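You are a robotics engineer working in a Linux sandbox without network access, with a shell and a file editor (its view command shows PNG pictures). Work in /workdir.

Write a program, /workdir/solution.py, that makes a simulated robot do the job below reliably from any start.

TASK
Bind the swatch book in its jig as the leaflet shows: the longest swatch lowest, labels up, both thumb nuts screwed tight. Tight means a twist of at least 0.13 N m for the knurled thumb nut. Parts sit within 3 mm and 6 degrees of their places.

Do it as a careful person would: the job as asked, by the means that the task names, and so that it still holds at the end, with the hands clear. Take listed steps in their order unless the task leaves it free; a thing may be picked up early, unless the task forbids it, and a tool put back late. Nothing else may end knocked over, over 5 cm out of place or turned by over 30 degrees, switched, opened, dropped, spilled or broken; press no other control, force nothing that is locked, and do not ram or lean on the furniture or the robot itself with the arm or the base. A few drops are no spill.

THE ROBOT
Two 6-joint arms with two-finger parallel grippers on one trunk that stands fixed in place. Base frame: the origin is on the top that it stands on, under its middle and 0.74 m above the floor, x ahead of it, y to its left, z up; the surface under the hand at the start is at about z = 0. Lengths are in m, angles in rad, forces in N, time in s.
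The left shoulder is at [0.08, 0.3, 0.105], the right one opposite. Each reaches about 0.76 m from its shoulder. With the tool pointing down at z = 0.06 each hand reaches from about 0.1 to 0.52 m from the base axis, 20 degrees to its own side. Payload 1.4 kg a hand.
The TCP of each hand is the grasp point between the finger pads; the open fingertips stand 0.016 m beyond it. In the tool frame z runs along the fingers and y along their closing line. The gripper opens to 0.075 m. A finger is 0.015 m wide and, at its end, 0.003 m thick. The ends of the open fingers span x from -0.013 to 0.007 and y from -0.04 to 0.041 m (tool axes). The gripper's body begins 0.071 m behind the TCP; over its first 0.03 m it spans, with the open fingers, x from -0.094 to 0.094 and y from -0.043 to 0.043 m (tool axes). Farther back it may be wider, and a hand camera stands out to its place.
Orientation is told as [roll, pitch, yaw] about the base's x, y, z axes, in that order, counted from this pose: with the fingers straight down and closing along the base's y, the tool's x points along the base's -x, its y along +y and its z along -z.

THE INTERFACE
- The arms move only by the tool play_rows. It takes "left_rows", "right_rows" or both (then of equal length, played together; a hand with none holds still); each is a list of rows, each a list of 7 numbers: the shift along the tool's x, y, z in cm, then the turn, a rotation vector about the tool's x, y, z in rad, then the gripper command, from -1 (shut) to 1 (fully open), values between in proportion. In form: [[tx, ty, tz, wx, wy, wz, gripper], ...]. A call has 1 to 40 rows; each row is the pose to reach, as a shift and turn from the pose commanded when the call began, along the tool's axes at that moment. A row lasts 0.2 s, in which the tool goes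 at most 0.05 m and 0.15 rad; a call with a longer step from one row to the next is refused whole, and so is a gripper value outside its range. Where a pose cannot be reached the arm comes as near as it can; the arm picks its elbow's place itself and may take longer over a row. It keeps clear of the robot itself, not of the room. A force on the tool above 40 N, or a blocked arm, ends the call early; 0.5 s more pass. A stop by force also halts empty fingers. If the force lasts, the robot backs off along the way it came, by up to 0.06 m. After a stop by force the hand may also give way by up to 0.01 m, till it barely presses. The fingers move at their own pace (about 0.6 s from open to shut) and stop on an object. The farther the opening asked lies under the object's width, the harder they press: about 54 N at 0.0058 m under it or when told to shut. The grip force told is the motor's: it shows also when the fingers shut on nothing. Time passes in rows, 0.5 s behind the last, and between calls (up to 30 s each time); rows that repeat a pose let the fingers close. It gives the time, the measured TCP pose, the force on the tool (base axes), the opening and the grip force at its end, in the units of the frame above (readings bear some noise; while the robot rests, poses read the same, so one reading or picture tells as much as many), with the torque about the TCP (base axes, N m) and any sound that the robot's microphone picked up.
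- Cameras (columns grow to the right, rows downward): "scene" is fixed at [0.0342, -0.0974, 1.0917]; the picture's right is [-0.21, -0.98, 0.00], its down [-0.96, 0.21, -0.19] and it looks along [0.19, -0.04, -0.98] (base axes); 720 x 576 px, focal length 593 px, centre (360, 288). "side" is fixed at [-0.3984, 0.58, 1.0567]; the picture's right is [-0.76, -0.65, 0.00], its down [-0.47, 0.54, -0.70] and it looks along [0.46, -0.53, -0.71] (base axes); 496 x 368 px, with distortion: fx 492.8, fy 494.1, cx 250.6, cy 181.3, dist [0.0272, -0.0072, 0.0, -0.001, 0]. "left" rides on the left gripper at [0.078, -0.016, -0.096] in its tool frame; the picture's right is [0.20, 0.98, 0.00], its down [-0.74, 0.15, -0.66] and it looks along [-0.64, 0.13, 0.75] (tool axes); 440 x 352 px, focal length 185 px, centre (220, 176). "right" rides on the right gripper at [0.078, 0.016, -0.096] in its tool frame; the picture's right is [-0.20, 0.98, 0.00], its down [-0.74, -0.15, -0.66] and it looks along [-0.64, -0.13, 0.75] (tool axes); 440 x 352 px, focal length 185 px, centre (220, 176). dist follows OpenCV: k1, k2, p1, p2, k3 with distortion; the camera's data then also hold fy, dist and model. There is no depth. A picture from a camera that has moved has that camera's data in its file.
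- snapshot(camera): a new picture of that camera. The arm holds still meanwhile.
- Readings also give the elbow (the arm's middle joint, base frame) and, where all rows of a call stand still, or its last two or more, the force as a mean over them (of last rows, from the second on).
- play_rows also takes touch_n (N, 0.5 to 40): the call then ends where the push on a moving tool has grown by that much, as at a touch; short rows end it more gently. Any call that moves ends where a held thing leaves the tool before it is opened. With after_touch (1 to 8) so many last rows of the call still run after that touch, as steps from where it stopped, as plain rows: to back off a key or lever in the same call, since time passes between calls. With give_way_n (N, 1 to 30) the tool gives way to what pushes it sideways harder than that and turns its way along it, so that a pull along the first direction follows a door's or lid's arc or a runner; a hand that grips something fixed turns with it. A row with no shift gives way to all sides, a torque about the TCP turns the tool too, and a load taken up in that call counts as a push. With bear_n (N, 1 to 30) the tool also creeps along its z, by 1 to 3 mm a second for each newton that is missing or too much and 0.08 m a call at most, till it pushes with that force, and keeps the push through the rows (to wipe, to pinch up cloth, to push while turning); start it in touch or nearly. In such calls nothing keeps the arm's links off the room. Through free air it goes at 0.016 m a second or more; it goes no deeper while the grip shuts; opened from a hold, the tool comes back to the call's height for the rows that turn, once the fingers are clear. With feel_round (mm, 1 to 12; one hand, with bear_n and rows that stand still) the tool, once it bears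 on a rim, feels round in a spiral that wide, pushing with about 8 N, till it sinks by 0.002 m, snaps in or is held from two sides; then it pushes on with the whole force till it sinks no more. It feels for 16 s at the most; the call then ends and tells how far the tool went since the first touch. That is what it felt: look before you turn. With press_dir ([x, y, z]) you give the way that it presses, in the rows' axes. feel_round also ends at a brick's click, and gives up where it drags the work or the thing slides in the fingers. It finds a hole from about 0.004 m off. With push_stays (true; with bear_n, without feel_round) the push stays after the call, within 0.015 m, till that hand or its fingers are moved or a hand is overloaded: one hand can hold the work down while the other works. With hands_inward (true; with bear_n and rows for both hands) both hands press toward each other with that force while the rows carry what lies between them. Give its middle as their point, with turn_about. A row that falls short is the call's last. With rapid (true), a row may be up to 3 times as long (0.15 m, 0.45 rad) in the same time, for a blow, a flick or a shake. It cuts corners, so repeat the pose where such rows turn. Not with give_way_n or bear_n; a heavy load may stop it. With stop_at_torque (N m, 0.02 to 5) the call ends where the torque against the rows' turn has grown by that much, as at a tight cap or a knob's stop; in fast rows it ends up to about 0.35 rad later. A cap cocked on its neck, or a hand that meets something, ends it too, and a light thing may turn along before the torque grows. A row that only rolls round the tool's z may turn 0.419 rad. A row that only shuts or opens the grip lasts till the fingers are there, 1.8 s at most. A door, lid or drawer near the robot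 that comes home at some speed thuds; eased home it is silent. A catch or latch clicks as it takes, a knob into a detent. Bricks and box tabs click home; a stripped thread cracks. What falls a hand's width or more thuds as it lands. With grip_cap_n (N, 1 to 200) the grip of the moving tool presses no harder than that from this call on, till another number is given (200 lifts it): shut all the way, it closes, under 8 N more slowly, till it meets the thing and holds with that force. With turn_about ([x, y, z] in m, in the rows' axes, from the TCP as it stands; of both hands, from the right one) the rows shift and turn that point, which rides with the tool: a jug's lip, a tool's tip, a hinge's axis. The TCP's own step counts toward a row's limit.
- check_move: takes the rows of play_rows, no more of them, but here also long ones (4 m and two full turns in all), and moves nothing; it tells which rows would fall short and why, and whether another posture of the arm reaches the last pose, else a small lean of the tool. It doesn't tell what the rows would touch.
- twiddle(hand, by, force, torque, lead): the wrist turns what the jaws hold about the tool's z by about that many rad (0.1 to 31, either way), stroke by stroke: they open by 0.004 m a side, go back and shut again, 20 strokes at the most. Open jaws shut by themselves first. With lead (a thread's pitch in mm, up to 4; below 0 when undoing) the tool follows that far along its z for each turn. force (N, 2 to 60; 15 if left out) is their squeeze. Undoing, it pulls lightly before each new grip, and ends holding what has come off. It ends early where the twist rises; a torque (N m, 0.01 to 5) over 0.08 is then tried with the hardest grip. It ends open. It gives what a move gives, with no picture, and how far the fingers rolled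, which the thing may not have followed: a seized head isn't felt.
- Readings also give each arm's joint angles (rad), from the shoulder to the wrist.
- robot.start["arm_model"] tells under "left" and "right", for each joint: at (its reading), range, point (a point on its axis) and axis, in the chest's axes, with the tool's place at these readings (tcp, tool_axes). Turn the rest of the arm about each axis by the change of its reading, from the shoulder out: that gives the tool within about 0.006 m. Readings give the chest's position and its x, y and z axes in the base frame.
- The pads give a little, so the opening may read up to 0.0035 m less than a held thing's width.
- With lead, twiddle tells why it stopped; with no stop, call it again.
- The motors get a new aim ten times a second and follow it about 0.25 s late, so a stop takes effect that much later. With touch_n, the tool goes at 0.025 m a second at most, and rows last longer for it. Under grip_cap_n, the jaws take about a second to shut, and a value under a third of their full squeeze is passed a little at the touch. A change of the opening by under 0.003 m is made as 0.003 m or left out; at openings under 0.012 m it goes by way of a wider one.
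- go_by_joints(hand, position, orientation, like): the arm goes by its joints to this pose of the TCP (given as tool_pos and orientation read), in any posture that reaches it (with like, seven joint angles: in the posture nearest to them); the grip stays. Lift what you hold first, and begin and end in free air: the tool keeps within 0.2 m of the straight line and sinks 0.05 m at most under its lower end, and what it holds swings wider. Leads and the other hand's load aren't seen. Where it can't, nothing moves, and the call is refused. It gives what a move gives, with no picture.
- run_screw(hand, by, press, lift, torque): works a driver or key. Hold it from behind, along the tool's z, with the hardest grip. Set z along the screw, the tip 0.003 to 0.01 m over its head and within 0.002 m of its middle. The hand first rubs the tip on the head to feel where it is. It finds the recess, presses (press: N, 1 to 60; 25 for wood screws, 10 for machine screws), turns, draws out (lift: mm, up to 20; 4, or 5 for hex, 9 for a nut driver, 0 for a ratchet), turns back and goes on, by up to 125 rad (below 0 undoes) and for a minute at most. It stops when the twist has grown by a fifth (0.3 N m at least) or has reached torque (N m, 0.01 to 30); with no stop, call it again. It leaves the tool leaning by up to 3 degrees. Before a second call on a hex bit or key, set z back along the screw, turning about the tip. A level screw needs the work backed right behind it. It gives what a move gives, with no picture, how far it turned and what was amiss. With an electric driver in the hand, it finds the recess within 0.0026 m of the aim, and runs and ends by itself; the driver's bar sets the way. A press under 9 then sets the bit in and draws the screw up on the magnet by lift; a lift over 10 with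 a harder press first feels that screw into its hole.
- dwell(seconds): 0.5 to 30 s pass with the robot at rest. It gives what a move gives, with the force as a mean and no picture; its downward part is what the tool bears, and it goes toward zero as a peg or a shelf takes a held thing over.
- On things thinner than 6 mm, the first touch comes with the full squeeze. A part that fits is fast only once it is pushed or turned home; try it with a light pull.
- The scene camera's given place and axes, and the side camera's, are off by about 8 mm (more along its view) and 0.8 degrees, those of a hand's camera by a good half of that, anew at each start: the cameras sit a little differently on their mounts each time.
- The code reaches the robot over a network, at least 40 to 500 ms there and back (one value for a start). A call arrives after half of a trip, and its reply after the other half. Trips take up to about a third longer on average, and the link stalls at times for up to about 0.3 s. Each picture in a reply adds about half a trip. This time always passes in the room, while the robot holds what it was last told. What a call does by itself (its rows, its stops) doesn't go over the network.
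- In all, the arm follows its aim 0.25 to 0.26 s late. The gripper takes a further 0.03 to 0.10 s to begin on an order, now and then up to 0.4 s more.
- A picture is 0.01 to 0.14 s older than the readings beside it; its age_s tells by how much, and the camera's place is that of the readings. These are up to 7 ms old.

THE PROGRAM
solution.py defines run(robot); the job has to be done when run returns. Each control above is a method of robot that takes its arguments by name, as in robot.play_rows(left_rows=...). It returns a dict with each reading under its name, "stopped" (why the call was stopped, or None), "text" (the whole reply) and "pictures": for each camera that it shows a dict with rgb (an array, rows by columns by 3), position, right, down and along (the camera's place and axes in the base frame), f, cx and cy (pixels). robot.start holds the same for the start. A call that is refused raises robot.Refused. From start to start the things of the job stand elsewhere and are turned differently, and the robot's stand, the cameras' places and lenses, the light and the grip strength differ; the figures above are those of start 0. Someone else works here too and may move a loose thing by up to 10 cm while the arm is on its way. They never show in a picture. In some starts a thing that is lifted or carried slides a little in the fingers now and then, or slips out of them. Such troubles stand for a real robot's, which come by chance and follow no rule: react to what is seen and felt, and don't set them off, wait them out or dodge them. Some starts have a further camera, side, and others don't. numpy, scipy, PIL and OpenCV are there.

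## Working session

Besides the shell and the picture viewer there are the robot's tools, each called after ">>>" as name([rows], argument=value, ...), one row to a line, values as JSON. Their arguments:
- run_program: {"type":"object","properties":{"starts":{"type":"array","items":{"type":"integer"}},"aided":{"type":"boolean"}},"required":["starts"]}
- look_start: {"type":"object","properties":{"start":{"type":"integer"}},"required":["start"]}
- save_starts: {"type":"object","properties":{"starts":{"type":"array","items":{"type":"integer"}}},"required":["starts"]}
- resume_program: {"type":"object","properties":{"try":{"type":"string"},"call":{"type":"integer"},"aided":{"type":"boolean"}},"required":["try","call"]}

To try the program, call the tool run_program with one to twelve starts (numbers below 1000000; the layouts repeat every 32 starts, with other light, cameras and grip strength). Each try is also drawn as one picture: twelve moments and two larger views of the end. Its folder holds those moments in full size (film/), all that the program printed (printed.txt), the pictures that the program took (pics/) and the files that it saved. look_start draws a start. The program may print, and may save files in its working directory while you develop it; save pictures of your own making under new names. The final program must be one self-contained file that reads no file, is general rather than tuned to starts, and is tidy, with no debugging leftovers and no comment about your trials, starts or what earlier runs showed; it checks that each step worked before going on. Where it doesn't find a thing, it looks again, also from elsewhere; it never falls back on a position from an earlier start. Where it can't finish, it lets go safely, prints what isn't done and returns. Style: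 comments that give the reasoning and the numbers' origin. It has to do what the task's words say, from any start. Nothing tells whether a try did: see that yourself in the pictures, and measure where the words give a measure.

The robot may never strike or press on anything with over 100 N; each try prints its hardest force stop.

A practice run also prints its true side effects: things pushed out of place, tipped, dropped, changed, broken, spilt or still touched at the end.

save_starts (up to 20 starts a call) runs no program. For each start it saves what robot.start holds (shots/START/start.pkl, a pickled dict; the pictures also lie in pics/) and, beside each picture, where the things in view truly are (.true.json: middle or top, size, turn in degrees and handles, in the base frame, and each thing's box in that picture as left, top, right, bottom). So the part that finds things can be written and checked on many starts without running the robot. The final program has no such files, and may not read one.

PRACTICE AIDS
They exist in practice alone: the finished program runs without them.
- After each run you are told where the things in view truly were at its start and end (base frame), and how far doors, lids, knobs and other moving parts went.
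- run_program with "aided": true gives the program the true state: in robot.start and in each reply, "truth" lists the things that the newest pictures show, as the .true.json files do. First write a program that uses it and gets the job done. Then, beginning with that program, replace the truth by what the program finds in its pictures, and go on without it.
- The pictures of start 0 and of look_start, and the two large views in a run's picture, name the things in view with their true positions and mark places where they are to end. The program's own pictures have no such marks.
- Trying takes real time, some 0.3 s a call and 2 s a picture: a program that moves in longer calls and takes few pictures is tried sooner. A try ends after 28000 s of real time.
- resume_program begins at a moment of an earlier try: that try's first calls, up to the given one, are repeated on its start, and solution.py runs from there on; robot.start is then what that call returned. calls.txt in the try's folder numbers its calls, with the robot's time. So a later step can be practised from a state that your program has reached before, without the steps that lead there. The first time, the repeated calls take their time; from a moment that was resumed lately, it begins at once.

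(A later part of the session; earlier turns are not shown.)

```bash
cd /workdir && cat src/room.py; sed -n 1,200p src/eyes.py
```

```text
# ---------------------------------------------------------------------------------------------- the room
FINGER = np.array([[6.6, 0, 15.8], [6.6, 3, 14.4], [0, 1.5, 14.7], [-6.1, 0, 13.6], [-6.1, 3, 13.6], [-13, 2, 6],
                   [7, 5, 4], [-4, 5, 4], [-22, 3, -4], [7, 7.5, -12], [-45, 3, -30], [7, 21, -46], [8, 25, -54]])
BODY = np.vstack([at_height(grid(np.linspace(-94, 94, 9), (-43, -21, 0, 21, 43)), -71),
                  at_height(grid((-94, 0, 94), (-43, 43)), -101), at_height(grid((60, 100), (-38, 38)), -120)])
# The robot refuses poses in which the gripper nears its own body. These balls (x, y, z, radius; left hand, camera
# first) give the same limit as its check_move does, to about 6 mm.
BALLS = np.array([[79, -19, -84, 21], [82, -16, -115, 24], [-11, 45, -63, 31], [-3, -48, -57, 26], [-89, -45, -81, 18],
                  [-101, 56, -128, 24], [-7, 38, -6, 22], [4, -37, 29, 17], [-44, 0, -166, 40]], float)
CLEARANCE = 8


def gripper_points(opening):
    return np.vstack([BODY] + Fingers(opening).both(FINGER))


def segment_distance(points, a, b):
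    along = np.clip((points - a) @ (b - a) / ((b - a) @ (b - a)), 0, 1)
    return np.linalg.norm(points - a - along[:, None] * (b - a), axis=1)


def robot_hulls(arms):
    """The robot as convex bodies: the pole's foot, and each arm's foot plate, links and gripper."""
    ball = 34 * np.vstack([np.eye(3), -np.eye(3), np.mgrid[-1:2:2, -1:2:2, -1:2:2].reshape(3, -1).T / 3 ** 0.5])
    hulls = [np.vstack([at_height(circle_rim(0, 0, 55, 12), 0), ball + [0, 0, 120]])]
    for arm in arms:
        places = chain(arm.side, arm.q)[1]
        joints = [places[0] * [1, 1, 0], *places[1:5]]
        hulls += [at_height(grid((-42, 42), (-104, 104)), 0) + joints[0], apply(arm.tool(), gripper_points(arm.opening))]
        hulls += [np.vstack([a + ball, b + ball]) for a, b in zip(joints, joints[1:])]
    return hulls


class Room:
    """Keeps an arm and its load off the leaflet, the wall that it leans on, the camera's pole and the robot."""

    def __init__(self, belief):
        self.belief = belief

    def gap(self, arm, q, shape):
        """The least distance to those things at the readings q, and the height of the shape's lowest point."""
        _, places, read = chain(arm.side, q)
        T = arm.tool(q)
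        points = apply(T, shape)
        links = np.vstack([np.linspace(places[2], places[3], 4), places[4], places[4] + 60 * T[:3, 2]])
        both, radius = np.vstack([points, links]), np.r_[np.zeros(len(points)), np.full(len(links), 40.0)]
        sheet = self.belief[JIG.name] @ self.belief[LEAFLET.name]
        up, across, over = apply(inv(sheet), both).T
        # The gripper's body is bulkier than its corners tell: it needs 14 mm more where it can meet the sheet.
        over -= np.clip(0.14 * up, 0, 14)
        wall = 175 - apply(inv(flat(*sheet[:3, 3], yaw_of(sheet))), both)[:, 0]
        gaps = [np.minimum(np.maximum(over, np.abs(across) - LEAFLET.half), wall) - radius, np.hypot(*both[:, :2].T) - radius - 45]
        # Towards the robot the balls stand for the gripper's body, whose corners would claim more room than it takes.
        front, foot = points[len(BODY):], places[0] * [1, 1, 0]
        gaps += [segment_distance(front, places[1], places[2]) - 30]
        gaps += [segment_distance(front * [1, side, 1], foot, places[0]) - 45 for side in (1, -1)]
        # The aims that the robot checks lead the readings by some 8 mm.
        balls, sizes = apply(read, BALLS[:, :3] * [1, arm.side, 1]), BALLS[:, 3] + 8
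        gaps += [distance - sizes for distance in (
            segment_distance(balls, foot, foot + [0, 0, 64]) - 41, segment_distance(balls, places[1], places[2]) - 21,
            np.linalg.norm(balls - places[1], axis=1) - 38, segment_distance(balls * [1, -1, 1], foot, places[0]) - 80,
            np.hypot(*balls[:, :2].T) - 55)]
        return min(map(np.min, gaps)), points[:, 2].min()

    def allows(self, arm, q, shape, spare=0.06):
        return margin(q) > spare and self.gap(arm, q, shape)[0] > CLEARANCE

    def lifted(self, arm, q, shape, floor):
        """q raised till the shape is above the floor: straight up while there is room for that, then by the shoulder."""
        for _ in range(30):
            gap, height = self.gap(arm, q, shape)
            if height > floor - 0.5:
                break
            higher = inverse(arm.side, raised(forward(arm.side, q), min(floor - height, 12)))
            free = margin(higher) > min(margin(q), 0.08) - 1e-3 and self.gap(arm, higher, shape)[0] > min(gap, CLEARANCE) - 1
            q = higher if free else arm.sunk(q, -min(floor - height + 1, 12))
        return q

    def route(self, arm, a, b, shape, floor):
        """Readings to pass on the way from a to b."""
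        least, floor = np.min([(14, floor), self.gap(arm, a, shape), self.gap(arm, b, shape)], axis=0) - [2, 3]

        def free(*stops):
            for p, q in zip(stops, stops[1:]):
                for r in np.linspace(p, q, 3 + int(np.abs((q - p) * [3, 3, 3, 2, 2, 1]).max() / 0.12)):
                    gap, height = self.gap(arm, r, shape)
                    if gap < least or height < floor:
                        return False
            return True

        if free(a, b):
            return [b]
        rng = np.random.default_rng(0)
        for tries in range(400):
            wide = min(tries / 60, 1)
            vias = [a + (b - a) * np.clip(share + wide * rng.normal(0, 0.5, 6), 0, 1) for share in ([0.5], [0.2, 0.8])[tries % 2]]
            vias = [q - SHOULDER * rng.uniform(0.05, 0.2 + 0.3 * wide) + wide * rng.normal(0, 0.15, 6) for q in vias]
            if min(map(margin, vias)) > 0.05 and free(a, *vias, b):
                return vias + [b]
        raise Trouble('no free way for the arm')


class Table:
    """What the scene picture shows of the table top, on a grid of 4 mm."""

    XS, YS = np.arange(0, 720, 4.0), np.arange(-720, 720, 4.0)

    def __init__(self, view, camera):
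        uv = view.pixel(apply(inv(camera), at_height(grid(self.XS, self.YS), 0)))
        tints = lookup(view.tints, uv).reshape(len(self.XS), len(self.YS), 3)
        window = np.ones((3, 3), np.uint8)
        even = (cv2.dilate(tints, window) - cv2.erode(tints, window)).max(2) < 0.14
        grey = (np.abs(tints - [-0.05, 0, 0]) < [0.4, 0.07, 0.09]).all(2)
        bare = np.pad(even & grey & view.shows(uv).reshape(even.shape), 1)
        distance = 4 * cv2.distanceTransform(bare.astype(np.uint8), cv2.DIST_L2, 5)[1:-1, 1:-1]
        # Only the largest patch is the table: a small one may be the top of something grey.
        _, patches = cv2.connectedComponents((distance > 6).astype(np.uint8))
        self.distance = distance * (patches == np.bincount(patches[patches > 0], minlength=2).argmax())
        self.coloured = (np.abs(tints - [-0.1, 0, 0]) > [0.6, 0.1, 0.14]).any(2).astype(np.float32)

    def at(self, image, points):
        return lookup(image, (points[..., 1::-1] - [self.YS[0], self.XS[0]]) / 4)


# ---------------------------------------------------------------------------------------------- what is where
def find_near(view, part, T, S, slack, least=0.45):
    """Fits a part that is believed at T (camera frame, covariance S) but may be off by slack along its own axes."""
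    own = np.kron(np.eye(2), T[:3, :3])
    wide = 1.5 * S + own @ np.diag(slack ** 2) @ own.T
    rng = np.random.default_rng(0)
    draws = rng.multivariate_normal(np.zeros(6), wide, 1500) * np.linspace(0, 1.4, 1500)[:, None] ** 0.5
    poses = np.tile(T, (len(draws), 1, 1))
    poses[:, :3, :3] = Rotation.from_rotvec(draws[:, 3:]).as_matrix() @ T[:3, :3]
    poses[:, :3, 3] += draws[:, :3]
    spread = np.minimum(np.sqrt(np.diag(own.T @ wide @ own)), sigmas(5, 4, 0.07, 0.07))
    scores, poses = climb(view, part, poses[np.argsort(-score(view, part, poses, 5.0))[:6]], spread)
    fits = [Fit(view, part, start, T, wide) for start in (T, poses[0])]
    fit = max(fits, key=lambda fit: fit.agree)
    if fit.agree:
        fit.score = score(view, part, fit.T[None], 2.5)[0]
        note('  find', part.name, 'score', scores[0], fit.score, 'agree', fits[0].agree, fits[1].agree, 'off', own.T @ difference(fit.T, T) * [1, 1, 1, 100, 100, 100])  # dev
    # Shadows and like colours can take an edge away; the part is still there if its colours and marks fit well.
    return fit if fit.agree > 0.3 and fit.score > (least if fit.agree > 0.5 else max(least, 0.6)) else None


def find_nut(view, nut, T, S):
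    """A nut may stand on a face or lie on its side, turned any way. Gives the nut as it lies and its fit, or None."""
    def trial(shape, yaw):
        fit = find_near(view, shape, T @ flat(0, 0, 0, yaw), S, sigmas(7, 1, 0, 0.2) * shape.freedom + 0.001)
        # Only a clearly better fit overrules what was believed.
        return fit.agree + 0.15 * (shape is nut) if fit else 0, shape, fit

    trials = [trial(nut, 0)]
    if trials[0][0] < 0.95:
        trials += [trial(nut.upright, 0)] + [trial(NutOnSide(nut.upright), k * pi / 6) for k in range(6)]
    agree, shape, fit = max(trials, key=lambda entry: entry[0])
    return shape, (fit if agree > 0.7 else None)


def ink(view, part, T, points, aside, share):
    """How much these points of a card's face stand out from the face beside them; None if they are not in sight."""
    uv = view.pixel(apply(T, [at_height(points, part.thick), at_height(points + aside, part.thick)]))
    shown = view.shows(uv).all(0)
    if shown.mean() < 0.7:
        return None
    return np.quantile(np.linalg.norm(np.subtract(*lookup(view.tints, uv)), axis=1)[shown], 1 - share)


def word(view, part, T):
    """How much darker the word on a swatch's label is than the margins 3.5 mm to either side; None if it can't be read."""
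    xs = part.x0 + np.arange(1, 13, 0.5)
    uv = view.pixel(apply(T, at_height(grid(xs, np.arange(-19, -2)), part.thick))).reshape(len(xs), -1, 2)
    if view.shows(uv).mean() < 0.9 or np.linalg.norm(uv[-1, 0] - uv[0, 0]) < 6:
        return None
    across = lookup(view.tints, uv)[..., 0].mean(1)
    return ((across[:-14] + across[14:]) / 2 - across[7:-7]).max()


def shows_bore(view, face):
    """Whether the face of a nut, at this pose in the camera's frame, is darker in its middle than all round."""
    middle, ring = (lookup(view.tints, view.pixel(apply(face, at_height(circle_rim(0, 0, r, 12), 0))))[:, 0] for r in (0.8, 5.5))
    note('  bore', np.percentile(ring, 20) - middle.mean())  # dev
    return np.percentile(ring, 20) - middle.mean() > 0.15


def posture(view, part, T):
    """Reads from its print or bore which way up a part lies. Gives it as it lies, and whether its ends are swapped."""
    if isinstance(part, NutOnSide):
        x, y, z = inv(T)[:3, 3]
        face = T @ pose(rot_y(pi / 2), (np.sign(x) * part.x1, 0, part.half))
        return part, abs(x) > 0.4 * hypot(y, z) and shows_bore(view, face) != (x > 0)
    if part in NUTS:
        return part.face_down() if not part.tip and shows_bore(view, T @ flat(0, 0, part.thick)) else part, False
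    if part.print and not part.tip:
        # White on a colour stands out by 0.23 or more, and a bare back by 0.13 at most. On the white swatch only the
        # word stands out, by 0.1 or more, and the weave by 0.04 at most.
        contrast, least = (word(view, part, T), 0.07) if part.pale else (ink(view, part, T, *part.print), 0.18)
        note('  ink', contrast)  # dev
        if contrast is not None and contrast < least:
            return part.face_down(), False
    if part is HEADER:
        ends = [ink(view, part, T @ flat(0, 0, 0, yaw), *part.print_ends) for yaw in (0, pi)]
        note('  ends', ends[0], ends[1])  # dev
        return part, None not in ends and ends[1] > ends[0] + 0.1
    return part, False


# The height of a part's underside, and the standard deviations of that height and of its tilt.
Level = namedtuple('Level', 'z sigma tilt')


class Overview:
    """The fixed camera. Like an arm, it gives views, its pose, and the names of what that pose depends on."""

    names = ['scene']

    def __init__(self, robot, belief):
        self.robot, self.belief, self.greys = robot, belief, []

    def camera(self):
        return self.belief['scene']

    def view(self):
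        return View(self.robot.snapshot(camera='scene')['pictures']['scene'], self.greys)


class World:
    """Where the parts are: lying about, in a hand or in the book."""

    def __init__(self, belief):
        self.belief = belief
        self.lying, self.bound, self.misses, self.lost, self.rest = [], [], [], set(), None
        # Parts that may lie on others, the uppermost last. The white swatch has no slot on the rests.
        self.strays = [SWATCHES[-1]]

    def level(self, count=None):
        """Height of the book's top, or of its first parts, over the board's underside."""
        return sum(part.thick for part in self.bound[:count] if part not in NUTS)

    def post(self, nut):
        """The post that the nut is on, or the next free one."""
        nuts = [part for part in self.bound if part in NUTS]
        return HOLES[nuts.index(nut) if nut in nuts else len(nuts)]

    def hide_nuts(self, view, book):
        for nut in NUTS:
            if nut in self.bound:
                view.hide(book @ flat(*self.post(nut), self.level()), nut.corners(POST_TOP - self.level() + nut.thick), 1)

    def hide_brass(self, view, book):
        """Leaves out what could be taken for a loose nut: the posts, their nuts and the book's orange and yellow steps."""
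        self.hide_nuts(view, book)
        for x, y in HOLES if self.bound else ():
            view.hide(book @ flat(x, y, POST_TOP), [[0, 0, 0], [0, 0, self.level() - POST_TOP]], 2)
        if SWATCHES[5] in self.bound:
            steps = np.minimum(SWATCHES[4].corners(2 * SWATCHES[4].thick), [SWATCHES[6].x0, np.inf, np.inf])
            view.hide(book @ flat(0, 0, self.level(5)), steps, 1)

    def miss(self, part):
        self.misses.append((part, self.belief[part.name][:2, 3]))
        self.lose(part)

    def lose(self, part):
        if part in self.lying:
            self.lying.remove(part)
        self.lost.add(part)
        self.strays = [other for other in self.strays if other != part] + [part.upright]

    def where(self, name):
        """The book's and the leaflet's poses are kept in the jig's frame, so that they follow when that is corrected."""
        return self.belief[JIG.name] @ self.belief[name] if name in ('book', LEAFLET.name) else self.belief[name]

    def seen_by(self, eye, name):
        return inv(eye.camera()) @ self.where(name)

    def sight(self, eye, name):
        """What predicts a thing's pose in a camera's frame, and the entries of the belief that this depends on."""
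        return (lambda: self.seen_by(eye, name)), eye.names + [name] + [JIG.name] * (name == 'book')

    def refine(self, eye, view, part):
        T, S = self.belief.spread(*self.sight(eye, part.name))
        fit = Fit(view, part, T, T, S, (2, 1.5, 1.5))
        if fit.agree > 0.4:
            self.belief.learn(*self.sight(eye, part.name), fit)

    def find_jig(self, eye, view, least_score):
        # The task puts the scene camera's errors at 8 mm, more along its view, and 0.8 degrees.
        self.belief.restart('scene', view.T, sigmas(10, 14, 0.016, 0.016))
        found = search(view, view.T, JIG, 0)
        if not found or found[0][0] < least_score:
            return False
        T = found[0][1]
        T = flat(*T[:2, 3], 0, (yaw_of(T) + pi / 2) % pi - pi / 2)
        self.belief.restart(JIG.name, T, sigmas(40, 0.2, 0.001, 0.3))
        self.refine(eye, view, JIG)
        self.belief.restart('book', BOOK_IN_JIG, np.zeros(6))
        # The leaflet stands behind the jig, and its pose is kept in the jig's frame.
        jig = self.seen_by(eye, JIG.name)
        starts = np.array([jig @ flat(x, y, 0, yaw) @ LEAFLET.SLANT
                           for x, y in grid(range(140, 260, 10), range(-120, 121, 10)) for yaw in np.arange(-3, 4) * 0.03])
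        sheet = starts[score(view, LEAFLET, starts, 8.0).argmax()]
        axes = np.kron(np.eye(2), jig[:3, :3])
        fit = Fit(view, LEAFLET, sheet, sheet, axes @ np.diag(sigmas(10, 0.1, 0.001, 0.05) ** 2) @ axes.T, (6, 5, 4, 3))
        self.belief.restart(LEAFLET.name, inv(jig) @ (fit.T if fit.agree else sheet), np.zeros(6))
        note('jig', found[0][0], self.belief[JIG.name][:3, 3], yaw_of(T), 'leaflet', self.belief[LEAFLET.name][:3, 3])  # dev
        return True

    def candidates(self, eye, view, part, on_others):
        """Places at which the view may show the part, each with its score, and its height and how unsure that is.

        What is known is left out of the view, unless the part may have fallen on it."""
        view, book = copy(view), self.where('book')
        view.hidden = view.hidden.copy()
        view.hide(self.seen_by(eye, LEAFLET.name), LEAFLET.corners())
        if part in NUTS:
            self.hide_brass(view, self.seen_by(eye, 'book'))
        for other in self.lying:
            if not on_others or np.linalg.norm(np.subtract(other.colours[0], part.colours[0])) < 0.35:
                view.hide(self.seen_by(eye, other.name), other.corners(POST_TOP if other is BOARD else None), 1)
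        on_book_too = bool(self.bound) and on_others and (part not in NUTS or STRIP in self.bound)
        if self.bound and not on_book_too:
            view.hide(self.seen_by(eye, 'book'), BOARD.corners(POST_TOP), 1)
```

```bash
cd /workdir && sed -n 200,400p src/eyes.py; cat src/dev.py build.py
```

```text
            view.hide(self.seen_by(eye, 'book'), BOARD.corners(POST_TOP), 1)
        if part in self.strays:
            low = Level(0 if part in NUTS else 7, 7, 0.12)
        else:
            low = Level(0 if part in NUTS or part is BOARD else REST_TOP, 0.3, 0.003)
        searches = [(part, low, None)]
        if part is STRIP and not on_others:
            # Bright metal looks like many things, so the strip is first sought on the rest that it shares with the header.
            searches = [(part, low, self.rest)] * (self.rest is not None)
        if part.name in self.belief.mean:
            searches.append((part, low, self.belief[part.name][:3, 3]))
        if part in NUTS and on_others:
            searches.append((part.glinting(view.glare), low, None))
        if on_book_too:
            searches.append((part, Level(JIG_TOP + (self.level() + POST_TOP) / 2, 20, 0.2), book[:3, 3]))
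        for shape, level, around in searches:
            for fits, T in search(view, eye.camera(), shape, level.z, around):
                if (on_book_too and BOARD.bears(book, part, T)) == (level is not low):
                    yield fits - 0.1 * (shape is not part), T, level

    def find_on_table(self, eye, view, part, on_others, least_shown, least_score):
        """Searches the whole table for the part, and counts it as lying at the best place if that is good enough."""
        camera, found = eye.camera(), []
        for fits, T, level in self.candidates(eye, view, part, on_others):
            if view.shows(view.pixel(apply(inv(camera) @ T, at_height(part.rim, 0)))).mean() >= least_shown:
                # A place where the hand has looked in vain counts for less, one near the last known for more.
                fits -= 0.2 * (1 - 0.5 ** self.missed_at(part, T))
                if part.name in self.belief.mean:
                    fits += 0.15 * np.exp(-np.sum((T - self.belief[part.name])[:2, 3] ** 2) / 150 ** 2) - 0.05
                found.append((fits, T, level))
        fits, T, level = max(found, key=lambda entry: entry[0], default=(0, np.eye(4), None))
        note('scene', eye.names[0], part.name, fits, T[:3, 3], yaw_of(T))  # dev
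        if fits < least_score:
            return
        if part.name not in self.belief.mean:
            # Should the part get lost, what merely looks like it now must not be taken for it then.
            for other, U, _ in found:
                if other > 0.55 and not self.missed_at(part, U) and not part.covers(T, apply(U, at_height(part.face, 0)), 0).any():
                    self.misses.append((part, U[:2, 3]))
            self.rest = T[:2, 3] if part is HEADER else self.rest
        place, yaw = T[:3, 3], yaw_of(T)
        if level.z < JIG_TOP and JIG.bears(self.belief[JIG.name], part, T):
            level = Level(JIG_TOP + 2, 2.5, level.tilt)
            place = place + (camera[:3, 3] - place) * (level.z - place[2]) / (camera[2, 3] - place[2])
        if not part.two_ended:
            # From so far, the header and the strip are taken to lie the way round that they last did.
            was = yaw_of(self.belief.mean.get(part.name, self.belief[JIG.name]))
            yaw = was + (yaw - was + pi / 2) % pi - pi / 2
        self.belief.restart(part.name, flat(*place[:2], level.z, yaw), sigmas(40, level.sigma, level.tilt, 0.3) * part.freedom)
        self.refine(eye, view, part)
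        # The hand does not see the far end of a long swatch, but a white label on a colour shows even from here.
        readable = part in self.lost and part in SWATCHES and not part.pale
        self.lying.append(posture(view, part, self.seen_by(eye, part.name))[0] if readable else part)

    def missed_at(self, part, T):
        """How often the part has been sought in vain within 25 mm of T."""
        return sum(other == part and np.linalg.norm(T[:2, 3] - at) < 25 for other, at in self.misses)

    def as_it_lies(self, part):
        return self.lying[self.lying.index(part)]

    def overlap(self, a, b, room):
        A, B = self.belief[a.name], self.belief[b.name]
        return b.covers(B, apply(A, at_height(a.rim, 0)), room).any() or a.covers(A, apply(B, at_height(b.rim, 0)), room).any()

    def lies_on(self, part):
        """A stray part that has to go before this one can be lifted or, for the jig, before it can be used."""
        later = self.strays[self.strays.index(part) + 1:] if part in self.strays else self.strays
        return next((other for other in later[::-1] if other in self.lying and self.overlap(other, part, 3)), None)

    def in_the_way(self, part, points):
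        """What these points of the gripper would meet: the jig with the book in it, or else a lying part."""
        things = [(JIG, self.belief[JIG.name])]
        things += [(other, self.where('book') @ flat(0, 0, self.level(count))) for count, other in enumerate(self.bound)
                   if other not in NUTS]
        for other, T in things + [(other, self.belief[other.name]) for other in self.lying if other != part]:
            heights = apply(inv(T), points)[:, 2]
            # The fingertips reach a little under a card, and heights err: what it lies on must not count.
            met = other.covers(T, points, 2) & (heights < other.thick - 4)
            if other == BOARD:
                met |= POSTS.covers(T, points, 12) & (heights < POST_TOP + 6)
            if met.any():
                return other if other in self.lying else JIG
        return None

    def hide_strays(self, arm, view, part):
        for other in self.strays:
            if other != part and other in self.lying:
                view.hide(self.seen_by(arm, other.name), other.corners())

    def see_lying(self, arm, part):
        view = arm.view()
        predict, names = self.sight(arm, part.name)
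        T, S = self.belief.spread(predict, names)
        if part in NUTS:
            self.hide_brass(view, self.seen_by(arm, 'book'))
            seen, fit = find_nut(view, part, T, S)
        else:
            # A card that has fallen may lean on the edge of a rest or of the book.
            slacks = [sigmas(7, 2, 0.02, 0.08)] + [sigmas(10, 8, 0.25, 0.2)] * (part in self.lost)
            # The strip scores 0.7 or more, and white labels or the rim of a shadow that pass for it up to 0.64.
            least = 0.66 - 0.05 * self.missed_at(part, self.belief[part.name]) if part == STRIP else 0.45
            fits = [fit for slack in slacks if (fit := find_near(view, part, T, S, slack, least))]
            seen, fit = part, max(fits, key=lambda fit: fit.agree + 0.1 * (fit is fits[0]), default=None)
        if not fit:
            self.miss(part)
            raise Trouble(f'the {part.name} is not where it was')
        seen, swapped = posture(view, seen, fit.T) if part in self.lost or part is HEADER else (seen, False)
        if seen is not part or swapped or not self.belief.learn(predict, names, fit):
            note('  moved', self.belief.surprise)  # dev
            fit.T = fit.T @ flat(0, 0, 0, pi * swapped)
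            self.belief.restart(part.name, arm.camera() @ fit.T, sigmas(20, 8, 0.1, 0.3) * seen.freedom)
            self.belief.learn(predict, names, fit)
        if seen is not part or swapped:
            self.lying[self.lying.index(part)] = seen
            note('POSTURE', part.name, type(seen).__name__, seen.tip, swapped, level=0)  # dev
            raise Trouble(f'the {part.name} lies another way than it seemed')

    def see_held(self, arm, view):
        """Measures how the part sits in the fingers, where it may have slid or swung."""
        def predict():
            return inv(self.belief[arm.mount]) @ self.belief['held']

        part, names = arm.held, [arm.mount, 'held']
        self.belief.loosen('held', [0.12, 0.03, 0.08, 0.0005, 0.003, 0.0005])
        slack = np.array([3, 0.3, 2, 0.006, 0.06, 0.006])
        fit = find_near(view, part, *self.belief.spread(predict, names), slack)
        fit = fit or find_near(view, part, *self.belief.spread(predict, names), 4 * slack)
        if fit and fit.agree > 0.5 and not self.belief.learn(predict, names, fit, 16):
            note('  slid', self.belief.surprise)  # dev
            self.belief.loosen('held', slack)
            self.belief.learn(predict, names, fit, np.inf)
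        note('  held', self.belief['held'][:3, 3], rotvec(self.belief['held'][:3, :3] @ DOWN) * 100, self.belief.surprise)  # dev
        for hull in part.hulls():
            view.hide(predict(), hull, 3)
        return fit is not None

    def see_book(self, arm, view):
        """Places the hand against the jig, and the posts in the jig."""
        predict, names = self.sight(arm, 'book')
        self.hide_nuts(view, predict())
        shown = view.hidden.copy()
        self.hide_strays(arm, view, JIG)
        if self.bound:
            for hull in BOARD.hulls():
                view.hide(predict(), hull, 2)
            for count, part in enumerate(self.bound[1:len(STACK) + 1], 1):
                view.hide(predict() @ flat(0, 0, self.level(count)), part.corners(), 3)
        jig = self.sight(arm, JIG.name)
        # A held part leaves too little of the jig in sight for a search, but its long sides still place the hand.
        fit = find_near(view, JIG, *self.belief.spread(*jig), sigmas(1, 1, 0.005, 0.005), 0 if arm.held else 0.45)
        seen = bool(fit) and fit.agree > 0.5 and self.belief.learn(*jig, fit)
        if not seen and fit and fit.agree > 0.8:
            # So clear a sight of the jig is right, and it is the arm that stands further off than its model allows.
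            self.belief.loosen(arm.jitter, 3 * arm.JITTER)
            seen = self.belief.learn(*jig, fit)
        note('  jig', seen, self.belief.surprise)  # dev
        view.hidden = shown
        if self.bound and not arm.held:
            T, S = self.belief.spread(predict, names)
            shape = Posts(self.level())
            fit = Fit(view, shape, T, T, S + np.diag(sigmas(0.5, 0.3, 0.002, 0.01) ** 2), (3, 2, 1.5))
            if fit.agree > 0.5:
                self.belief.learn(predict, names, fit)
            if fit.agree: note('  posts', fit.agree, self.belief.surprise, difference(self.belief['book'], BOOK_IN_JIG) * [1, 1, 1, 100, 100, 100])  # dev
        return seen

    def see_in_place(self, arm, view, part):
        """Whether the part lies on top of the book, or the board in the jig."""
        T, S = self.belief.spread(*self.sight(arm, 'book'))
        T = T @ flat(0, 0, self.level())
        fit = find_near(view, part, T, S, sigmas(1.5, 2, 0.03, 0.03))
        off = difference(inv(T) @ fit.T, np.eye(4)) if fit else np.full(6, 99.0)
        note('  in place', part.name, 'off', off * [1, 1, 1, 100, 100, 100])  # dev
        # A board that has missed its seat lies 6 mm higher, or tilts by 0.032 rad with one end on a fence. A card can
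        # only be on both posts or far off, but a dark one's far end is hard to tell from the dark one under it.
        if part is BOARD:
            return (np.abs(off) < [3.5, 3.5, 2.5, 0.035, 0.023, 0.035]).all()
        return (np.abs(off) < sigmas(5, 9, 0.1, 0.08)).all() and off[2] < (POST_TOP - self.level()) / 2


# dev hooks
import pickle, time, traceback, zlib
NOTES, VIEWS, CALLS, STATES = [], [], [], {}
def fmt(x):
    if isinstance(x, (np.ndarray, list, tuple)): return '[' + ' '.join(fmt(v) for v in np.ravel(x)) + ']'
    if isinstance(x, (float, np.floating)): return f'{x:.2f}' if abs(x) < 2 else f'{x:.1f}'
    return str(x)
def note(*a, level=1):
    NOTES.append((level, len(CALLS), ' '.join(map(fmt, a))))
def keep_view(view):
    VIEWS.append((len(CALLS), view.trace))
ALL = [BOARD] + STACK + NUTS
def pack(x, job):
    if isinstance(x, Part): return ('#part', (ALL.index(x), 0 if x is x.upright else 1 if isinstance(x, NutOnSide) else 2))
    if isinstance(x, Table): return ('#table', x.__dict__)
    if isinstance(x, Arm): return ('#arm', job.arms.index(x))
    if isinstance(x, (list, tuple, set)): return type(x)(pack(v, job) for v in x)
    if isinstance(x, dict): return {k: pack(v, job) for k, v in x.items() if k not in ('robot', 'belief', 'room', 'world', 'arms', 'overview', 'pictures', 'truth', 'sweeps')}
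    return x
def unpack(x, job):
    if isinstance(x, tuple) and len(x) == 2 and isinstance(x[0], str) and x[0] == '#table':
        t = Table.__new__(Table); t.__dict__.update(x[1]); return t
    if isinstance(x, tuple) and len(x) == 2 and isinstance(x[0], str) and x[0] == '#part' and isinstance(x[1], tuple):
        part = ALL[x[1][0]]; return (lambda: part, lambda: NutOnSide(part), part.face_down)[x[1][1]]()
    if isinstance(x, tuple) and len(x) == 2 and isinstance(x[0], str) and x[0][0] == '#': return (ALL if x[0] == '#part' else job.arms)[x[1]]
    if isinstance(x, (list, tuple, set)): return type(x)(unpack(v, job) for v in x)
    if isinstance(x, dict): return {k: unpack(v, job) for k, v in x.items()}
    return x
BASE = [0]
def checkpoint(job, part):
    STATES[ALL.index(part) if isinstance(part, Part) else part] = (BASE[0] + len(CALLS), zlib.compress(pickle.dumps([pack(o.__dict__, job) for o in (job, job.belief, job.world, *job.arms)])))
def restore(robot, blob):
    state = pickle.loads(zlib.decompress(blob)); robot.start = state[3]['reply']; job = Job(robot)
    for o, d in zip((job, job.belief, job.world, *job.arms), state): o.__dict__.update(unpack(d, job))
    return job
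class Recorder:
    def __init__(s, robot): s.r = robot; s.start = robot.start; s.Refused = robot.Refused
    def __getattr__(s, name):
        def call(**kw):
            try: reply = getattr(s.r, name)(**kw)
            except s.r.Refused as e:
                CALLS.append((name, kw, {'refused': str(e)})); raise
            CALLS.append((name, kw, {k: ({c: {a: b for a, b in p.items() if a != 'rgb'} for c, p in v.items()} if k == 'pictures' else v) for k, v in reply.items()}))
            return reply
        return call
real_run = run
def run(robot):
    try: real_run(Recorder(robot))
    except Exception:
        note('CRASH', traceback.format_exc()[-700:], level=0)
    finally:
        start = {k: v for k, v in robot.start.items() if k != 'pictures'}
        pickle.dump(dict(start=start, calls=CALLS, states=STATES, notes=NOTES, views=[(n, [(t[0].__class__.__name__,) + t[1:] for t in tr]) for n, tr in VIEWS]), open('log.pkl', 'wb'))
        open('notes.txt', 'w').write('\n'.join(f'{l} {n} {t}' for l, n, t in NOTES) + '\n')
        print('calls', len(CALLS), 'troubles', sum(t.startswith('TROUBLE') for _, _, t in NOTES), [t[-150:] for _, _, t in NOTES if t.startswith('CRASH')])
import sys
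MODS=('base','view','parts','belief','arm','room','eyes','job')
def source(dev=True):
    s=''.join(open(f'/workdir/src/{n}.py').read() for n in MODS+(('dev',) if dev else ()))
    return s if dev else ''.join(l for l in s.splitlines(True) if not l.rstrip().endswith('# dev'))
if __name__=='__main__':
    s=source('final' not in sys.argv)
    if 'resume' in sys.argv:
        import pickle,zlib,base64
        k=sys.argv.index('resume'); key=sys.argv[k+2]
        call,blob=pickle.load(open(f'runs/{sys.argv[k+1]}/log.pkl','rb'))['states'][int(key) if key.isdigit() else key]
        s+=f"import zlib, base64\nBLOB = base64.b64decode({base64.b64encode(blob)!r})\nBASE[0] = {call}\ndef real_run(robot):\n    job = restore(robot, BLOB); print(job.work()); [job.park(a) for a in job.arms]\n"
        print('resume at call',call)
    for extra in sys.argv[1:]:
        if extra.endswith('.py'): s+=open(extra).read()
    compile(s,'solution.py','exec'); open('/workdir/solution.py','w').write(s); print(len(s.splitlines()),'lines')
```

```bash
cd /workdir && sed -n 1,390p src/job.py
```

```text
# ---------------------------------------------------------------------------------------------- the job
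CARRY_GRIP = 25
# The fingers slip on the knurl at 0.006 to 0.009 N m for each newton of grip, so the grip limits the twist: the light
# one can't force a thread that has started badly, and the firm one gives at least twice what the task asks.
LIGHT_GRIP, FIRM_GRIP, TIGHT = 12, 50, 0.13
# The thread's pitch, and how far the post's tip enters a nut before the thread takes.
PITCH, LEAD_IN = 1.0, 2.0
PARKED = 2.35
DRAG = 50
# Holes and jig leave about 1 mm of play all round, so tries on a lattice of 1.5 mm miss no place. The nearest come
# first, and lengthwise ones before sideways ones, as that is where the camera errs most.
PECKS = sorted(((1.5 * i + 0.75 * (j % 2), 1.3 * j) for i in range(-3, 4) for j in range(-2, 3)),
               key=lambda peck: hypot(peck[0] - 0.1, 1.3 * peck[1] + 0.1))[:14]


Picking = namedtuple('Picking', 'cost arm grasp slant direct obstacle')


def grasps(part):
    """Poses of the tool in the part's frame, each with a cost: upright and between the holes is best."""
    for turn in part.turns:
        for pitch in np.radians((0, -10, 10, -20, 20, -30, 30) + ((-36, 36) if part.tip else (-42,))):
            R = rot_z(turn) @ rot_y(pitch) @ DOWN
            pad, lowest = R @ [0, 0, 12], (FINGER @ R.T)[:, 2].min()
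            for rank, x in enumerate(part.grips):
                yield pose(R, (x - pad[0], -pad[1], -part.reach_below - lowest)), 4 * pitch ** 2 + 0.25 * rank


def slants(part, G):
    """The pads set a nut square to them, so the hand may come at it leaning sideways: these turns, each with a cost."""
    yield np.eye(4), 0
    for angle in (-0.2, 0.2) if part in NUTS else ():
        middle = flat(0, 0, part.thick / 2)
        yield middle @ pose(rot(angle * np.cross(G[:3, 1], [0, 0, 1]))) @ inv(middle), 1.5


def stance(part, G):
    """How to set down a part that lies the wrong way up, so that it topples on to its usual footprint.

    It is None if the grasp G does not allow that, because the hand would meet the table."""
    points = np.vstack([at_height(part.rim, 0), at_height(part.rim, part.thick)])
    for axis in (G[:3, 1], -G[:3, 1]):
        R, way = rot(part.tip * axis), np.cross(axis, [0, 0, 1])
        foot = min(points @ R.T, key=lambda point: point[2])
        T = pose(R, way * ((points @ way).min() - foot @ way) - [0, 0, foot[2]])
        heights = apply(T @ G, gripper_points(opening_for(part)))[:, 2]
        if heights.min() > 1 and heights[:len(BODY)].min() > 12 and (way[0] > 0.9 or not isinstance(part, NutOnSide)):
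            return T
    return None


UPRIGHT = next(grasps(NUTS[0]))[0]


def turn_of(tool):
    return yaw_of(tool @ pose(DOWN))


def strain(q):
    """A cost that grows as a joint nears the end of its range, and as the elbow straightens or folds: stretched out
    the arm moves in jerks, and folded its gripper comes near its own foot."""
    return 4 * max(0.25 - margin(q), 0) + 6 * max(-0.72 - q[2], 0) + 4 * max(q[2] - 0.75, 0)


def opening_for(part):
    return min(part.widths[0] + 15, 75)


def holds(arm, part):
    # The pads give by up to 3.5 mm.
    return any(-4 < arm.opening - width < 2 for width in part.widths)


class Job:
    def __init__(self, robot):
        self.robot, self.belief = robot, Belief()
        self.arms = [Arm(robot, self.belief, name) for name in ('left', 'right')]
        self.overview, self.room, self.world = Overview(robot, self.belief), Room(self.belief), World(self.belief)
        self.table, self.failed, self.sweeps, self.tight = None, [], {}, []
        self.rehearsed, self.origin, self.fallen = (None, None), None, None
        self.turned, self.free_twists, self.hindered = 0.0, [], []

    # ------------------------------------------------------------------------------------------ getting about
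    def shape(self, arm, part=None, in_hand=None):
        """Points on the gripper and on what it holds, in the tool's frame."""
        if part is None and arm.held:
            part, in_hand = arm.held, self.belief['held']
        if part is None:
            return gripper_points(arm.opening)
        return np.vstack([gripper_points(opening_for(part)), apply(in_hand, at_height(part.rim[::4], 0))])

    def reach(self, arm, T):
        q = arm.solve(T)
        if margin(q) < 0.02:
            raise Trouble(f'the {arm.name} arm cannot take up the pose')
        return q

    def travel(self, arm, q):
        """Takes the arm over everything to a place above q; the other arm goes out of the way first."""
        for other in self.arms:
            if other is not arm:
                self.park(other)
        if arm.parked:
            arm.parked = False
            arm.anchor()
            arm.go(arm.tucked(arm.q[0]), 1.5)
            arm.go(self.tucked_near(arm, q), 1.5)
        shape = self.shape(arm)
        # The posts are the tallest thing within reach, till a nut sits on one.
        floor = JIG_TOP + POST_TOP + 6 + NUTS[0].thick * (STRIP in self.world.bound) + min(2.5 * arm.doubt(q), 30)
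        start, end = (self.room.lifted(arm, at, shape, floor) for at in (arm.q, q))
        if np.abs(start - arm.q).max() > 0.01:
            arm.go(self.room.lifted(arm, arm.q, shape, self.room.gap(arm, arm.q, shape)[1] + 12), 0.5, True)
            arm.go(start)
        for stop in self.room.route(arm, start, end, shape, floor):
            arm.go(stop, 1.0 if arm.held else 1.4)

    @staticmethod
    def tucked_near(arm, q):
        # Further inwards than 0.6 rad the tucked wrist would come near the camera's pole.
        return arm.tucked(arm.side * max(arm.side * q[0], -0.6))

    def park(self, arm, bearing=PARKED):
        """Swings the arm aside, out of the scene camera's view and the other arm's way."""
        if arm.parked == bearing:
            return
        if arm.parked or JIG.name not in self.belief.mean:
            arm.anchor()
            arm.go(arm.tucked(arm.q[0]), 1.5)
        else:
            self.travel(arm, self.tucked_near(arm, arm.q))
        arm.parked = True
        arm.go(arm.tucked(arm.side * bearing), 1.5)
        if bearing == PARKED:
            arm.go(arm.polar(arm.side * bearing, 380, 160, -0.2), 1.5)
        arm.parked = bearing

    def look_round(self, eye):
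        """A view of the table in which the robot itself is left out."""
        view = eye.view()
        if JIG.name in self.belief.mean:
            for hull in robot_hulls(arm for arm in self.arms if arm is not eye):
                view.hide(inv(eye.camera()), hull)
        return view

    def survey(self, needed):
        """Finds the parts whose places are unknown, or at least the needed one.

        The arms hide some of the table, and from any one place a part may glint white. So the arms shift for more
        looks, and their own cameras look too. In a second round even a poor likeness is worth a visit by the hand."""
        world = self.world
        for least_score, least_shown in ((0.58, 0.7), (0.42, 0.3)):
            for bearing in (PARKED, 1.5, 0.4, -0.6):
                for arm in self.arms:
                    self.park(arm, bearing)
                if JIG.name not in self.belief.mean and not world.find_jig(self.overview, self.overview.view(), least_score):
                    continue
                view = self.look_round(self.overview)
                if bearing == PARKED or self.table is None:
                    self.table = Table(view, self.overview.camera())
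                    for part in SEARCH_ORDER:
                        if part not in world.lying + world.bound:
                            world.find_on_table(self.overview, view, part, part.name in self.belief.mean, 0.75, 0.58)
                for eye in [self.overview] + self.arms * (bearing != PARKED):
                    if needed not in world.lying:
                        world.lose(needed)
                        seen = view if eye is self.overview else self.look_round(eye)
                        world.find_on_table(eye, seen, needed, True, least_shown, least_score)
                if needed in world.lying:
                    return
        raise Trouble(f'the {needed.name} is nowhere to be seen')

    # ------------------------------------------------------------------------------------------ planning
    def book(self):
        return self.world.where('book')

    def sweep(self, arm, nut):
        """The first and the last turn of the widest clockwise stroke that the hand can make about the nut's post."""
        if (arm, nut) not in self.sweeps:
            turns = np.arange(64) * -pi / 32
            qs = [arm.solve(self.book() @ flat(*self.world.post(nut), POST_TOP - 3, turn) @ UPRIGHT, 1) for turn in turns]
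            free = [self.room.allows(arm, q, gripper_points(40), 0.07) for q in qs]
            runs = [(next(n for n in range(64) if not free[(k + n) % 64]), turns[k]) for k in range(64)]
            count, first = max(runs)
            self.sweeps[arm, nut] = first, first - max(count - 1, 0) * pi / 32
        return self.sweeps[arm, nut]

    def span(self, arm, nut):
        first, last = self.sweep(arm, nut)
        return first - last

    def binding(self, arm, part, G):
        """The cost of binding the part from the grasp G, and its pose over the book; None if it can't be done.

        For a part that lies the wrong way up it is the cost of tipping it over."""
        if part.tip:
            T = stance(part, G)
            return None if T is None else (1 + 2 * (T @ G)[2, 2], T)
        if part in NUTS:
            if G[2, 2] > -cos(0.08) or self.span(arm, part) < 0.7:
                return None
            place = flat(*self.world.post(part), POST_TOP, self.sweep(arm, part)[0] - turn_of(G))
            return 0.4 * (4.2 - self.span(arm, part)), place
        # The domed pin begins to guide the board a little above the fences.
        place = flat(0, 0, FENCE + 1.2 if part is BOARD else POST_TOP)
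        qs = [arm.solve(self.book() @ T @ G, 1) for T in (place, flat(0, 0, self.world.level()))]
        if all(self.room.allows(arm, q, self.shape(arm, part, inv(G))) for q in qs):
            # With the elbow nearly straight the arm can't land a part to a millimetre: the other arm had better take it.
            return max(map(strain, qs)) + 3 * (qs[0][2] < -0.78), place
        return None

    def pickings(self, part):
        """The ways to pick the part up, best first. A direct one needs no second grasp on the way to the book."""
        options, lies, fingers = [], self.belief[part.name], gripper_points(opening_for(part))
        for arm in self.arms:
            spare = 0.06 + 0.4 * min(arm.unsure(), 0.15)
            for G, lean in grasps(part):
                for slant, cost in slants(part, G):
                    q = arm.solve(lies @ slant @ G, 1)
                    if margin(q) < spare or margin(above := arm.sunk(q, -35)) < 0.02:
                        continue
                    gap = min(self.room.gap(arm, at, fingers)[0] for at in (q, above))
                    if gap < 0:
                        continue
                    points = apply(lies @ slant @ G, fingers)
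                    obstacle = self.world.in_the_way(part, points)
                    binding = self.binding(arm, part, G)
                    cost += lean + strain(q) + (lean + binding[0] if binding else 3 + 3 * bool(part.tip))
                    cost += 20 * bool(obstacle) + 5 * (obstacle is JIG) + 0.1 * bool(arm.parked)
                    # A pose without the usual clearance is a last resort.
                    cost += (gap < CLEARANCE) * (22 - 0.3 * gap)
                    # Beside a part on the table the fingertips may land on a rest.
                    low = points[points[:, 2] < REST_TOP - 3]
                    cost += 3 * self.table.at(self.table.coloured, low).mean() if len(low) else 0
                    for other, r, before in self.failed:
                        cost += 1.5 * (other is arm) * np.exp(-(np.abs(q - r).max() / 0.3) ** 2)
                        cost += 1.5 * np.exp(-(min(np.linalg.norm(points[len(BODY)] - tip) for tip in before) / 10) ** 2)
                    options.append(Picking(cost, arm, G, slant, bool(binding), obstacle))
        return sorted(options, key=lambda option: option.cost)

    def free_spot(self, arm, part, G, standing):
        """A bare place on the table to set the part down in this stance, from which one of the arms can take it on."""
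        after = part if part.tip and standing[2, 2] == 1 else part.upright
        ends = [(2 * cost + binding[0], other, H) for other in self.arms for H, cost in grasps(after)
                if (binding := self.binding(other, after, H))]
        ends = sorted(ends, key=lambda end: end[0])[:24]
        hand = apply(standing @ G, gripper_points(opening_for(part)))
        body = hand[:len(BODY)]
        outline = at_height(np.vstack([part.rim[::2, :2], part.face, body[body[:, 2] < 25, :2]]), 0)
        middles, options = grid(np.arange(120, 520, 20), np.arange(-560, 561, 20)), []
        known = [(other, self.belief[other.name]) for other in self.world.lying + [JIG] if other != part]
        for yaw in np.arange(24) * pi / 12:
            points = (outline @ rot_z(yaw).T)[None] + at_height(middles, 0)[:, None]
            room = self.table.at(self.table.distance, points).min(1)
            for other, T in known:
                room[other.covers(T, points.reshape(-1, 3), 14).reshape(len(middles), -1).any(1)] = 0
            for middle, free in zip(middles[room > 12], room[room > 12]):
                T = flat(*middle, 0, yaw)
                q = arm.solve(T @ standing @ G, 0)
                if margin(q) > 0.08:
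                    cost = strain(q) + (24 if part.tip else 8) / free + np.linalg.norm(middle - self.book()[:2, 3]) / 600
                    onward = [(end + strain(r), other, r) for end, other, H in ends if margin(r := other.solve(T @ H, 0)) > 0.08]
                    options += [(cost + end, T, q, other, r) for end, other, r in onward]
        for _, T, q, other, r in sorted(options, key=lambda option: option[0])[:3000]:
            if (self.room.allows(arm, q, self.shape(arm, part, inv(G))) and self.room.allows(other, r, gripper_points(75), 0.13)
                    and not self.world.in_the_way(part, apply(T, hand))):
                return T
        return None

    # ------------------------------------------------------------------------------------------ fine moves
    def approach(self, arm, goal, frame, guides, gaps, look, tolerance):
        """Brings a frame that rides with the tool to gaps[-1] above its goal, so that the shoulder alone lands it there.

        The big joints stick and then jump by millimetres. So the wrist takes out the last error, and the landing
        is left to one joint while friction holds the other five."""
        def miss(q):
            lean = np.where(SHOULDER, 1, arm.lean)
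            for _ in range(3):
                off = apply(inv(goal()) @ arm.tool(q, lean) @ frame(), guides) - guides
                q = arm.sunk(q, off[:, 2].mean())
            return off[:, :2].ravel()

        def step_to(gap):
            arm.go(arm.sunk(self.reach(arm, goal() @ inv(frame())), -gap), 0.6)

        for gap in gaps:
            step_to(gap)
            look()
        for _ in range(3):
            moved_by = np.abs(miss(arm.q)).max()
            for _ in range(10):
                error, height = miss(arm.q), self.height(arm, goal(), frame())
                note('  trim', error, 'h', height)  # dev
                if height < gaps[-1] - 4.5:
                    self.sink(arm, goal(), frame(), -gaps[-1])
                    continue
                if np.abs(error).max() < tolerance:
                    break
                slope = np.array([miss(arm.q + 0.01 * way) - error for way in np.eye(6)[3:]]).T / 0.01
                step = np.linalg.solve(slope.T @ slope + 20 * np.eye(3), -slope.T @ error)
                if np.abs(step[:2]).max() > 0.025 or height > 2 * gaps[-1]:
                    step_to(gaps[-1])
                    continue
                wanted = np.abs(step) * np.abs(slope).max(0) > 0.45 * tolerance
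                step += arm.backlash()[3:] * (np.sign(step) - arm.lean[3:])
                arm.nudge(np.r_[0, 0, 0, wanted * np.clip(step, -0.016, 0.016)])
            if moved_by < max(tolerance, 1.2):
                break
            look()
        if np.abs(miss(arm.q)).max() > 4:
            raise Trouble(f'the {arm.name} arm does not come to rest where it should')

    @staticmethod
    def height(arm, goal, frame):
        return (inv(goal) @ arm.tool() @ frame)[2, 3]

    def sink(self, arm, goal, frame, depth):
        """Lowers the frame by the shoulder to depth under its goal; tells how far it fell short. The arm gives
        about 0.6 N a millimetre, so meeting something on the way is gentle."""
        drop = self.height(arm, goal, frame) + depth
        arm.go(arm.sunk(arm.q, drop), 0.3, drop > 0)
        return self.height(arm, goal, frame) + depth

    def straight(self, arm, T, pace):
        """Moves the tool along a straight line."""
        now = arm.tool()
        arm.go(self.reach(arm, T), pace, True, self.reach(arm, moved(now, difference(T, now) / 2)))

    # ------------------------------------------------------------------------------------------ handling
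    def pick(self, part, way):
        arm, G, fingers = way.arm, way.slant @ way.grasp, gripper_points(opening_for(part))
        pad = flat(*(G @ [0, 0, 12, 1])[:2], 0)
        frame = inv(G) @ pad

        def goal():
            return self.belief[part.name] @ pad

        def look():
            self.world.see_lying(arm, part)

        # Till this way of picking has worked, it counts as one that failed.
        T = self.belief[part.name] @ G
        self.failed.append((arm, self.reach(arm, T), apply(T, [tip[0] for tip in Fingers(opening_for(part)).both(FINGER)])))
        self.travel(arm, self.failed[-1][1])
        arm.open(opening_for(part))
        look()
        if self.world.in_the_way(part, apply(self.belief[part.name] @ G, fingers)):
            self.give_up(part, f'there is no room for the fingers beside the {part.name}')
        guides = np.zeros((1, 3)) if part in NUTS else at_height(HOLES, 0)
        self.approach(arm, goal, lambda: frame, guides, (part.thick + 28, part.thick + 8), look, 1.2)
        short = self.sink(arm, goal(), frame, 0)
        if short > 1:
            short = self.sink(arm, goal(), frame, short) - short
        note('  down, short', short)  # dev
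        # A finger that has landed on a rest's low plate slides off it as the fingers close.
        if short > (4 if part in NUTS else 7):
            self.give_up(part, f'the fingers meet something beside the {part.name}')
        arm.shut(CARRY_GRIP)
        note('  shut', arm.opening, arm.reply[arm.name + '_grasp_force'])  # dev
        if not holds(arm, part):
            arm.open(opening_for(part))
            self.give_up(part, f'the fingers missed the {part.name}')
        # The fingers centre the part and turn it square to them, but they leave its tilt as it is.
        held, square = inv(arm.tool()) @ self.belief[part.name] @ way.slant, way.grasp[:3, :3]
        turn = rotvec(held[:3, :3] @ square)
        held = pose(rot(turn - held[:3, 2] * (held[:3, 2] @ turn)) @ square.T, held[:3, 3] * [1, 0, 1])
        self.belief.restart('held', held, np.array([0.8, 0.4, 0.8, 0.008, 0.02, 0.01 * part.freedom[5]]))
        arm.held, self.origin = part, self.belief[part.name]
        self.world.lying.remove(part)
        self.hindered.clear()
        # The fingers hide much of a nut that they hold askew, and a part that is only moved aside needs no exact pose.
        if not self.world.see_held(arm, arm.view()) and way.direct and not part.tip:
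            raise Trouble(f'the {part.name} is not to be seen in the fingers')

    def give_up(self, part, why):
        self.hindered.append(part)
        raise Trouble(why)

    def drag(self, part):
        """Draws a part that the fingers can't get round towards the bare table, with their tips on its face."""
        self.survey(part)
        lies = self.belief[part.name]
        rim, normals = apply(lies, at_height(part.rim, 0)), at_height(part.rim[:, 2:], 0) @ lies[:3, :3].T
        bare = np.mean([self.table.at(self.table.distance, rim + out * normals) > 0 for out in (15, 25, 35)], axis=0)
        # Where all sides are alike, it goes towards the robot.
        way = (bare @ normals / len(rim) - 0.05 * lies[:3, 3] / np.linalg.norm(lies[:3, 3])) * [1, 1, 0]
        way *= DRAG / np.linalg.norm(way)
        spot = flat((part.x0 + part.x1) / 2, 0, part.thick)
```

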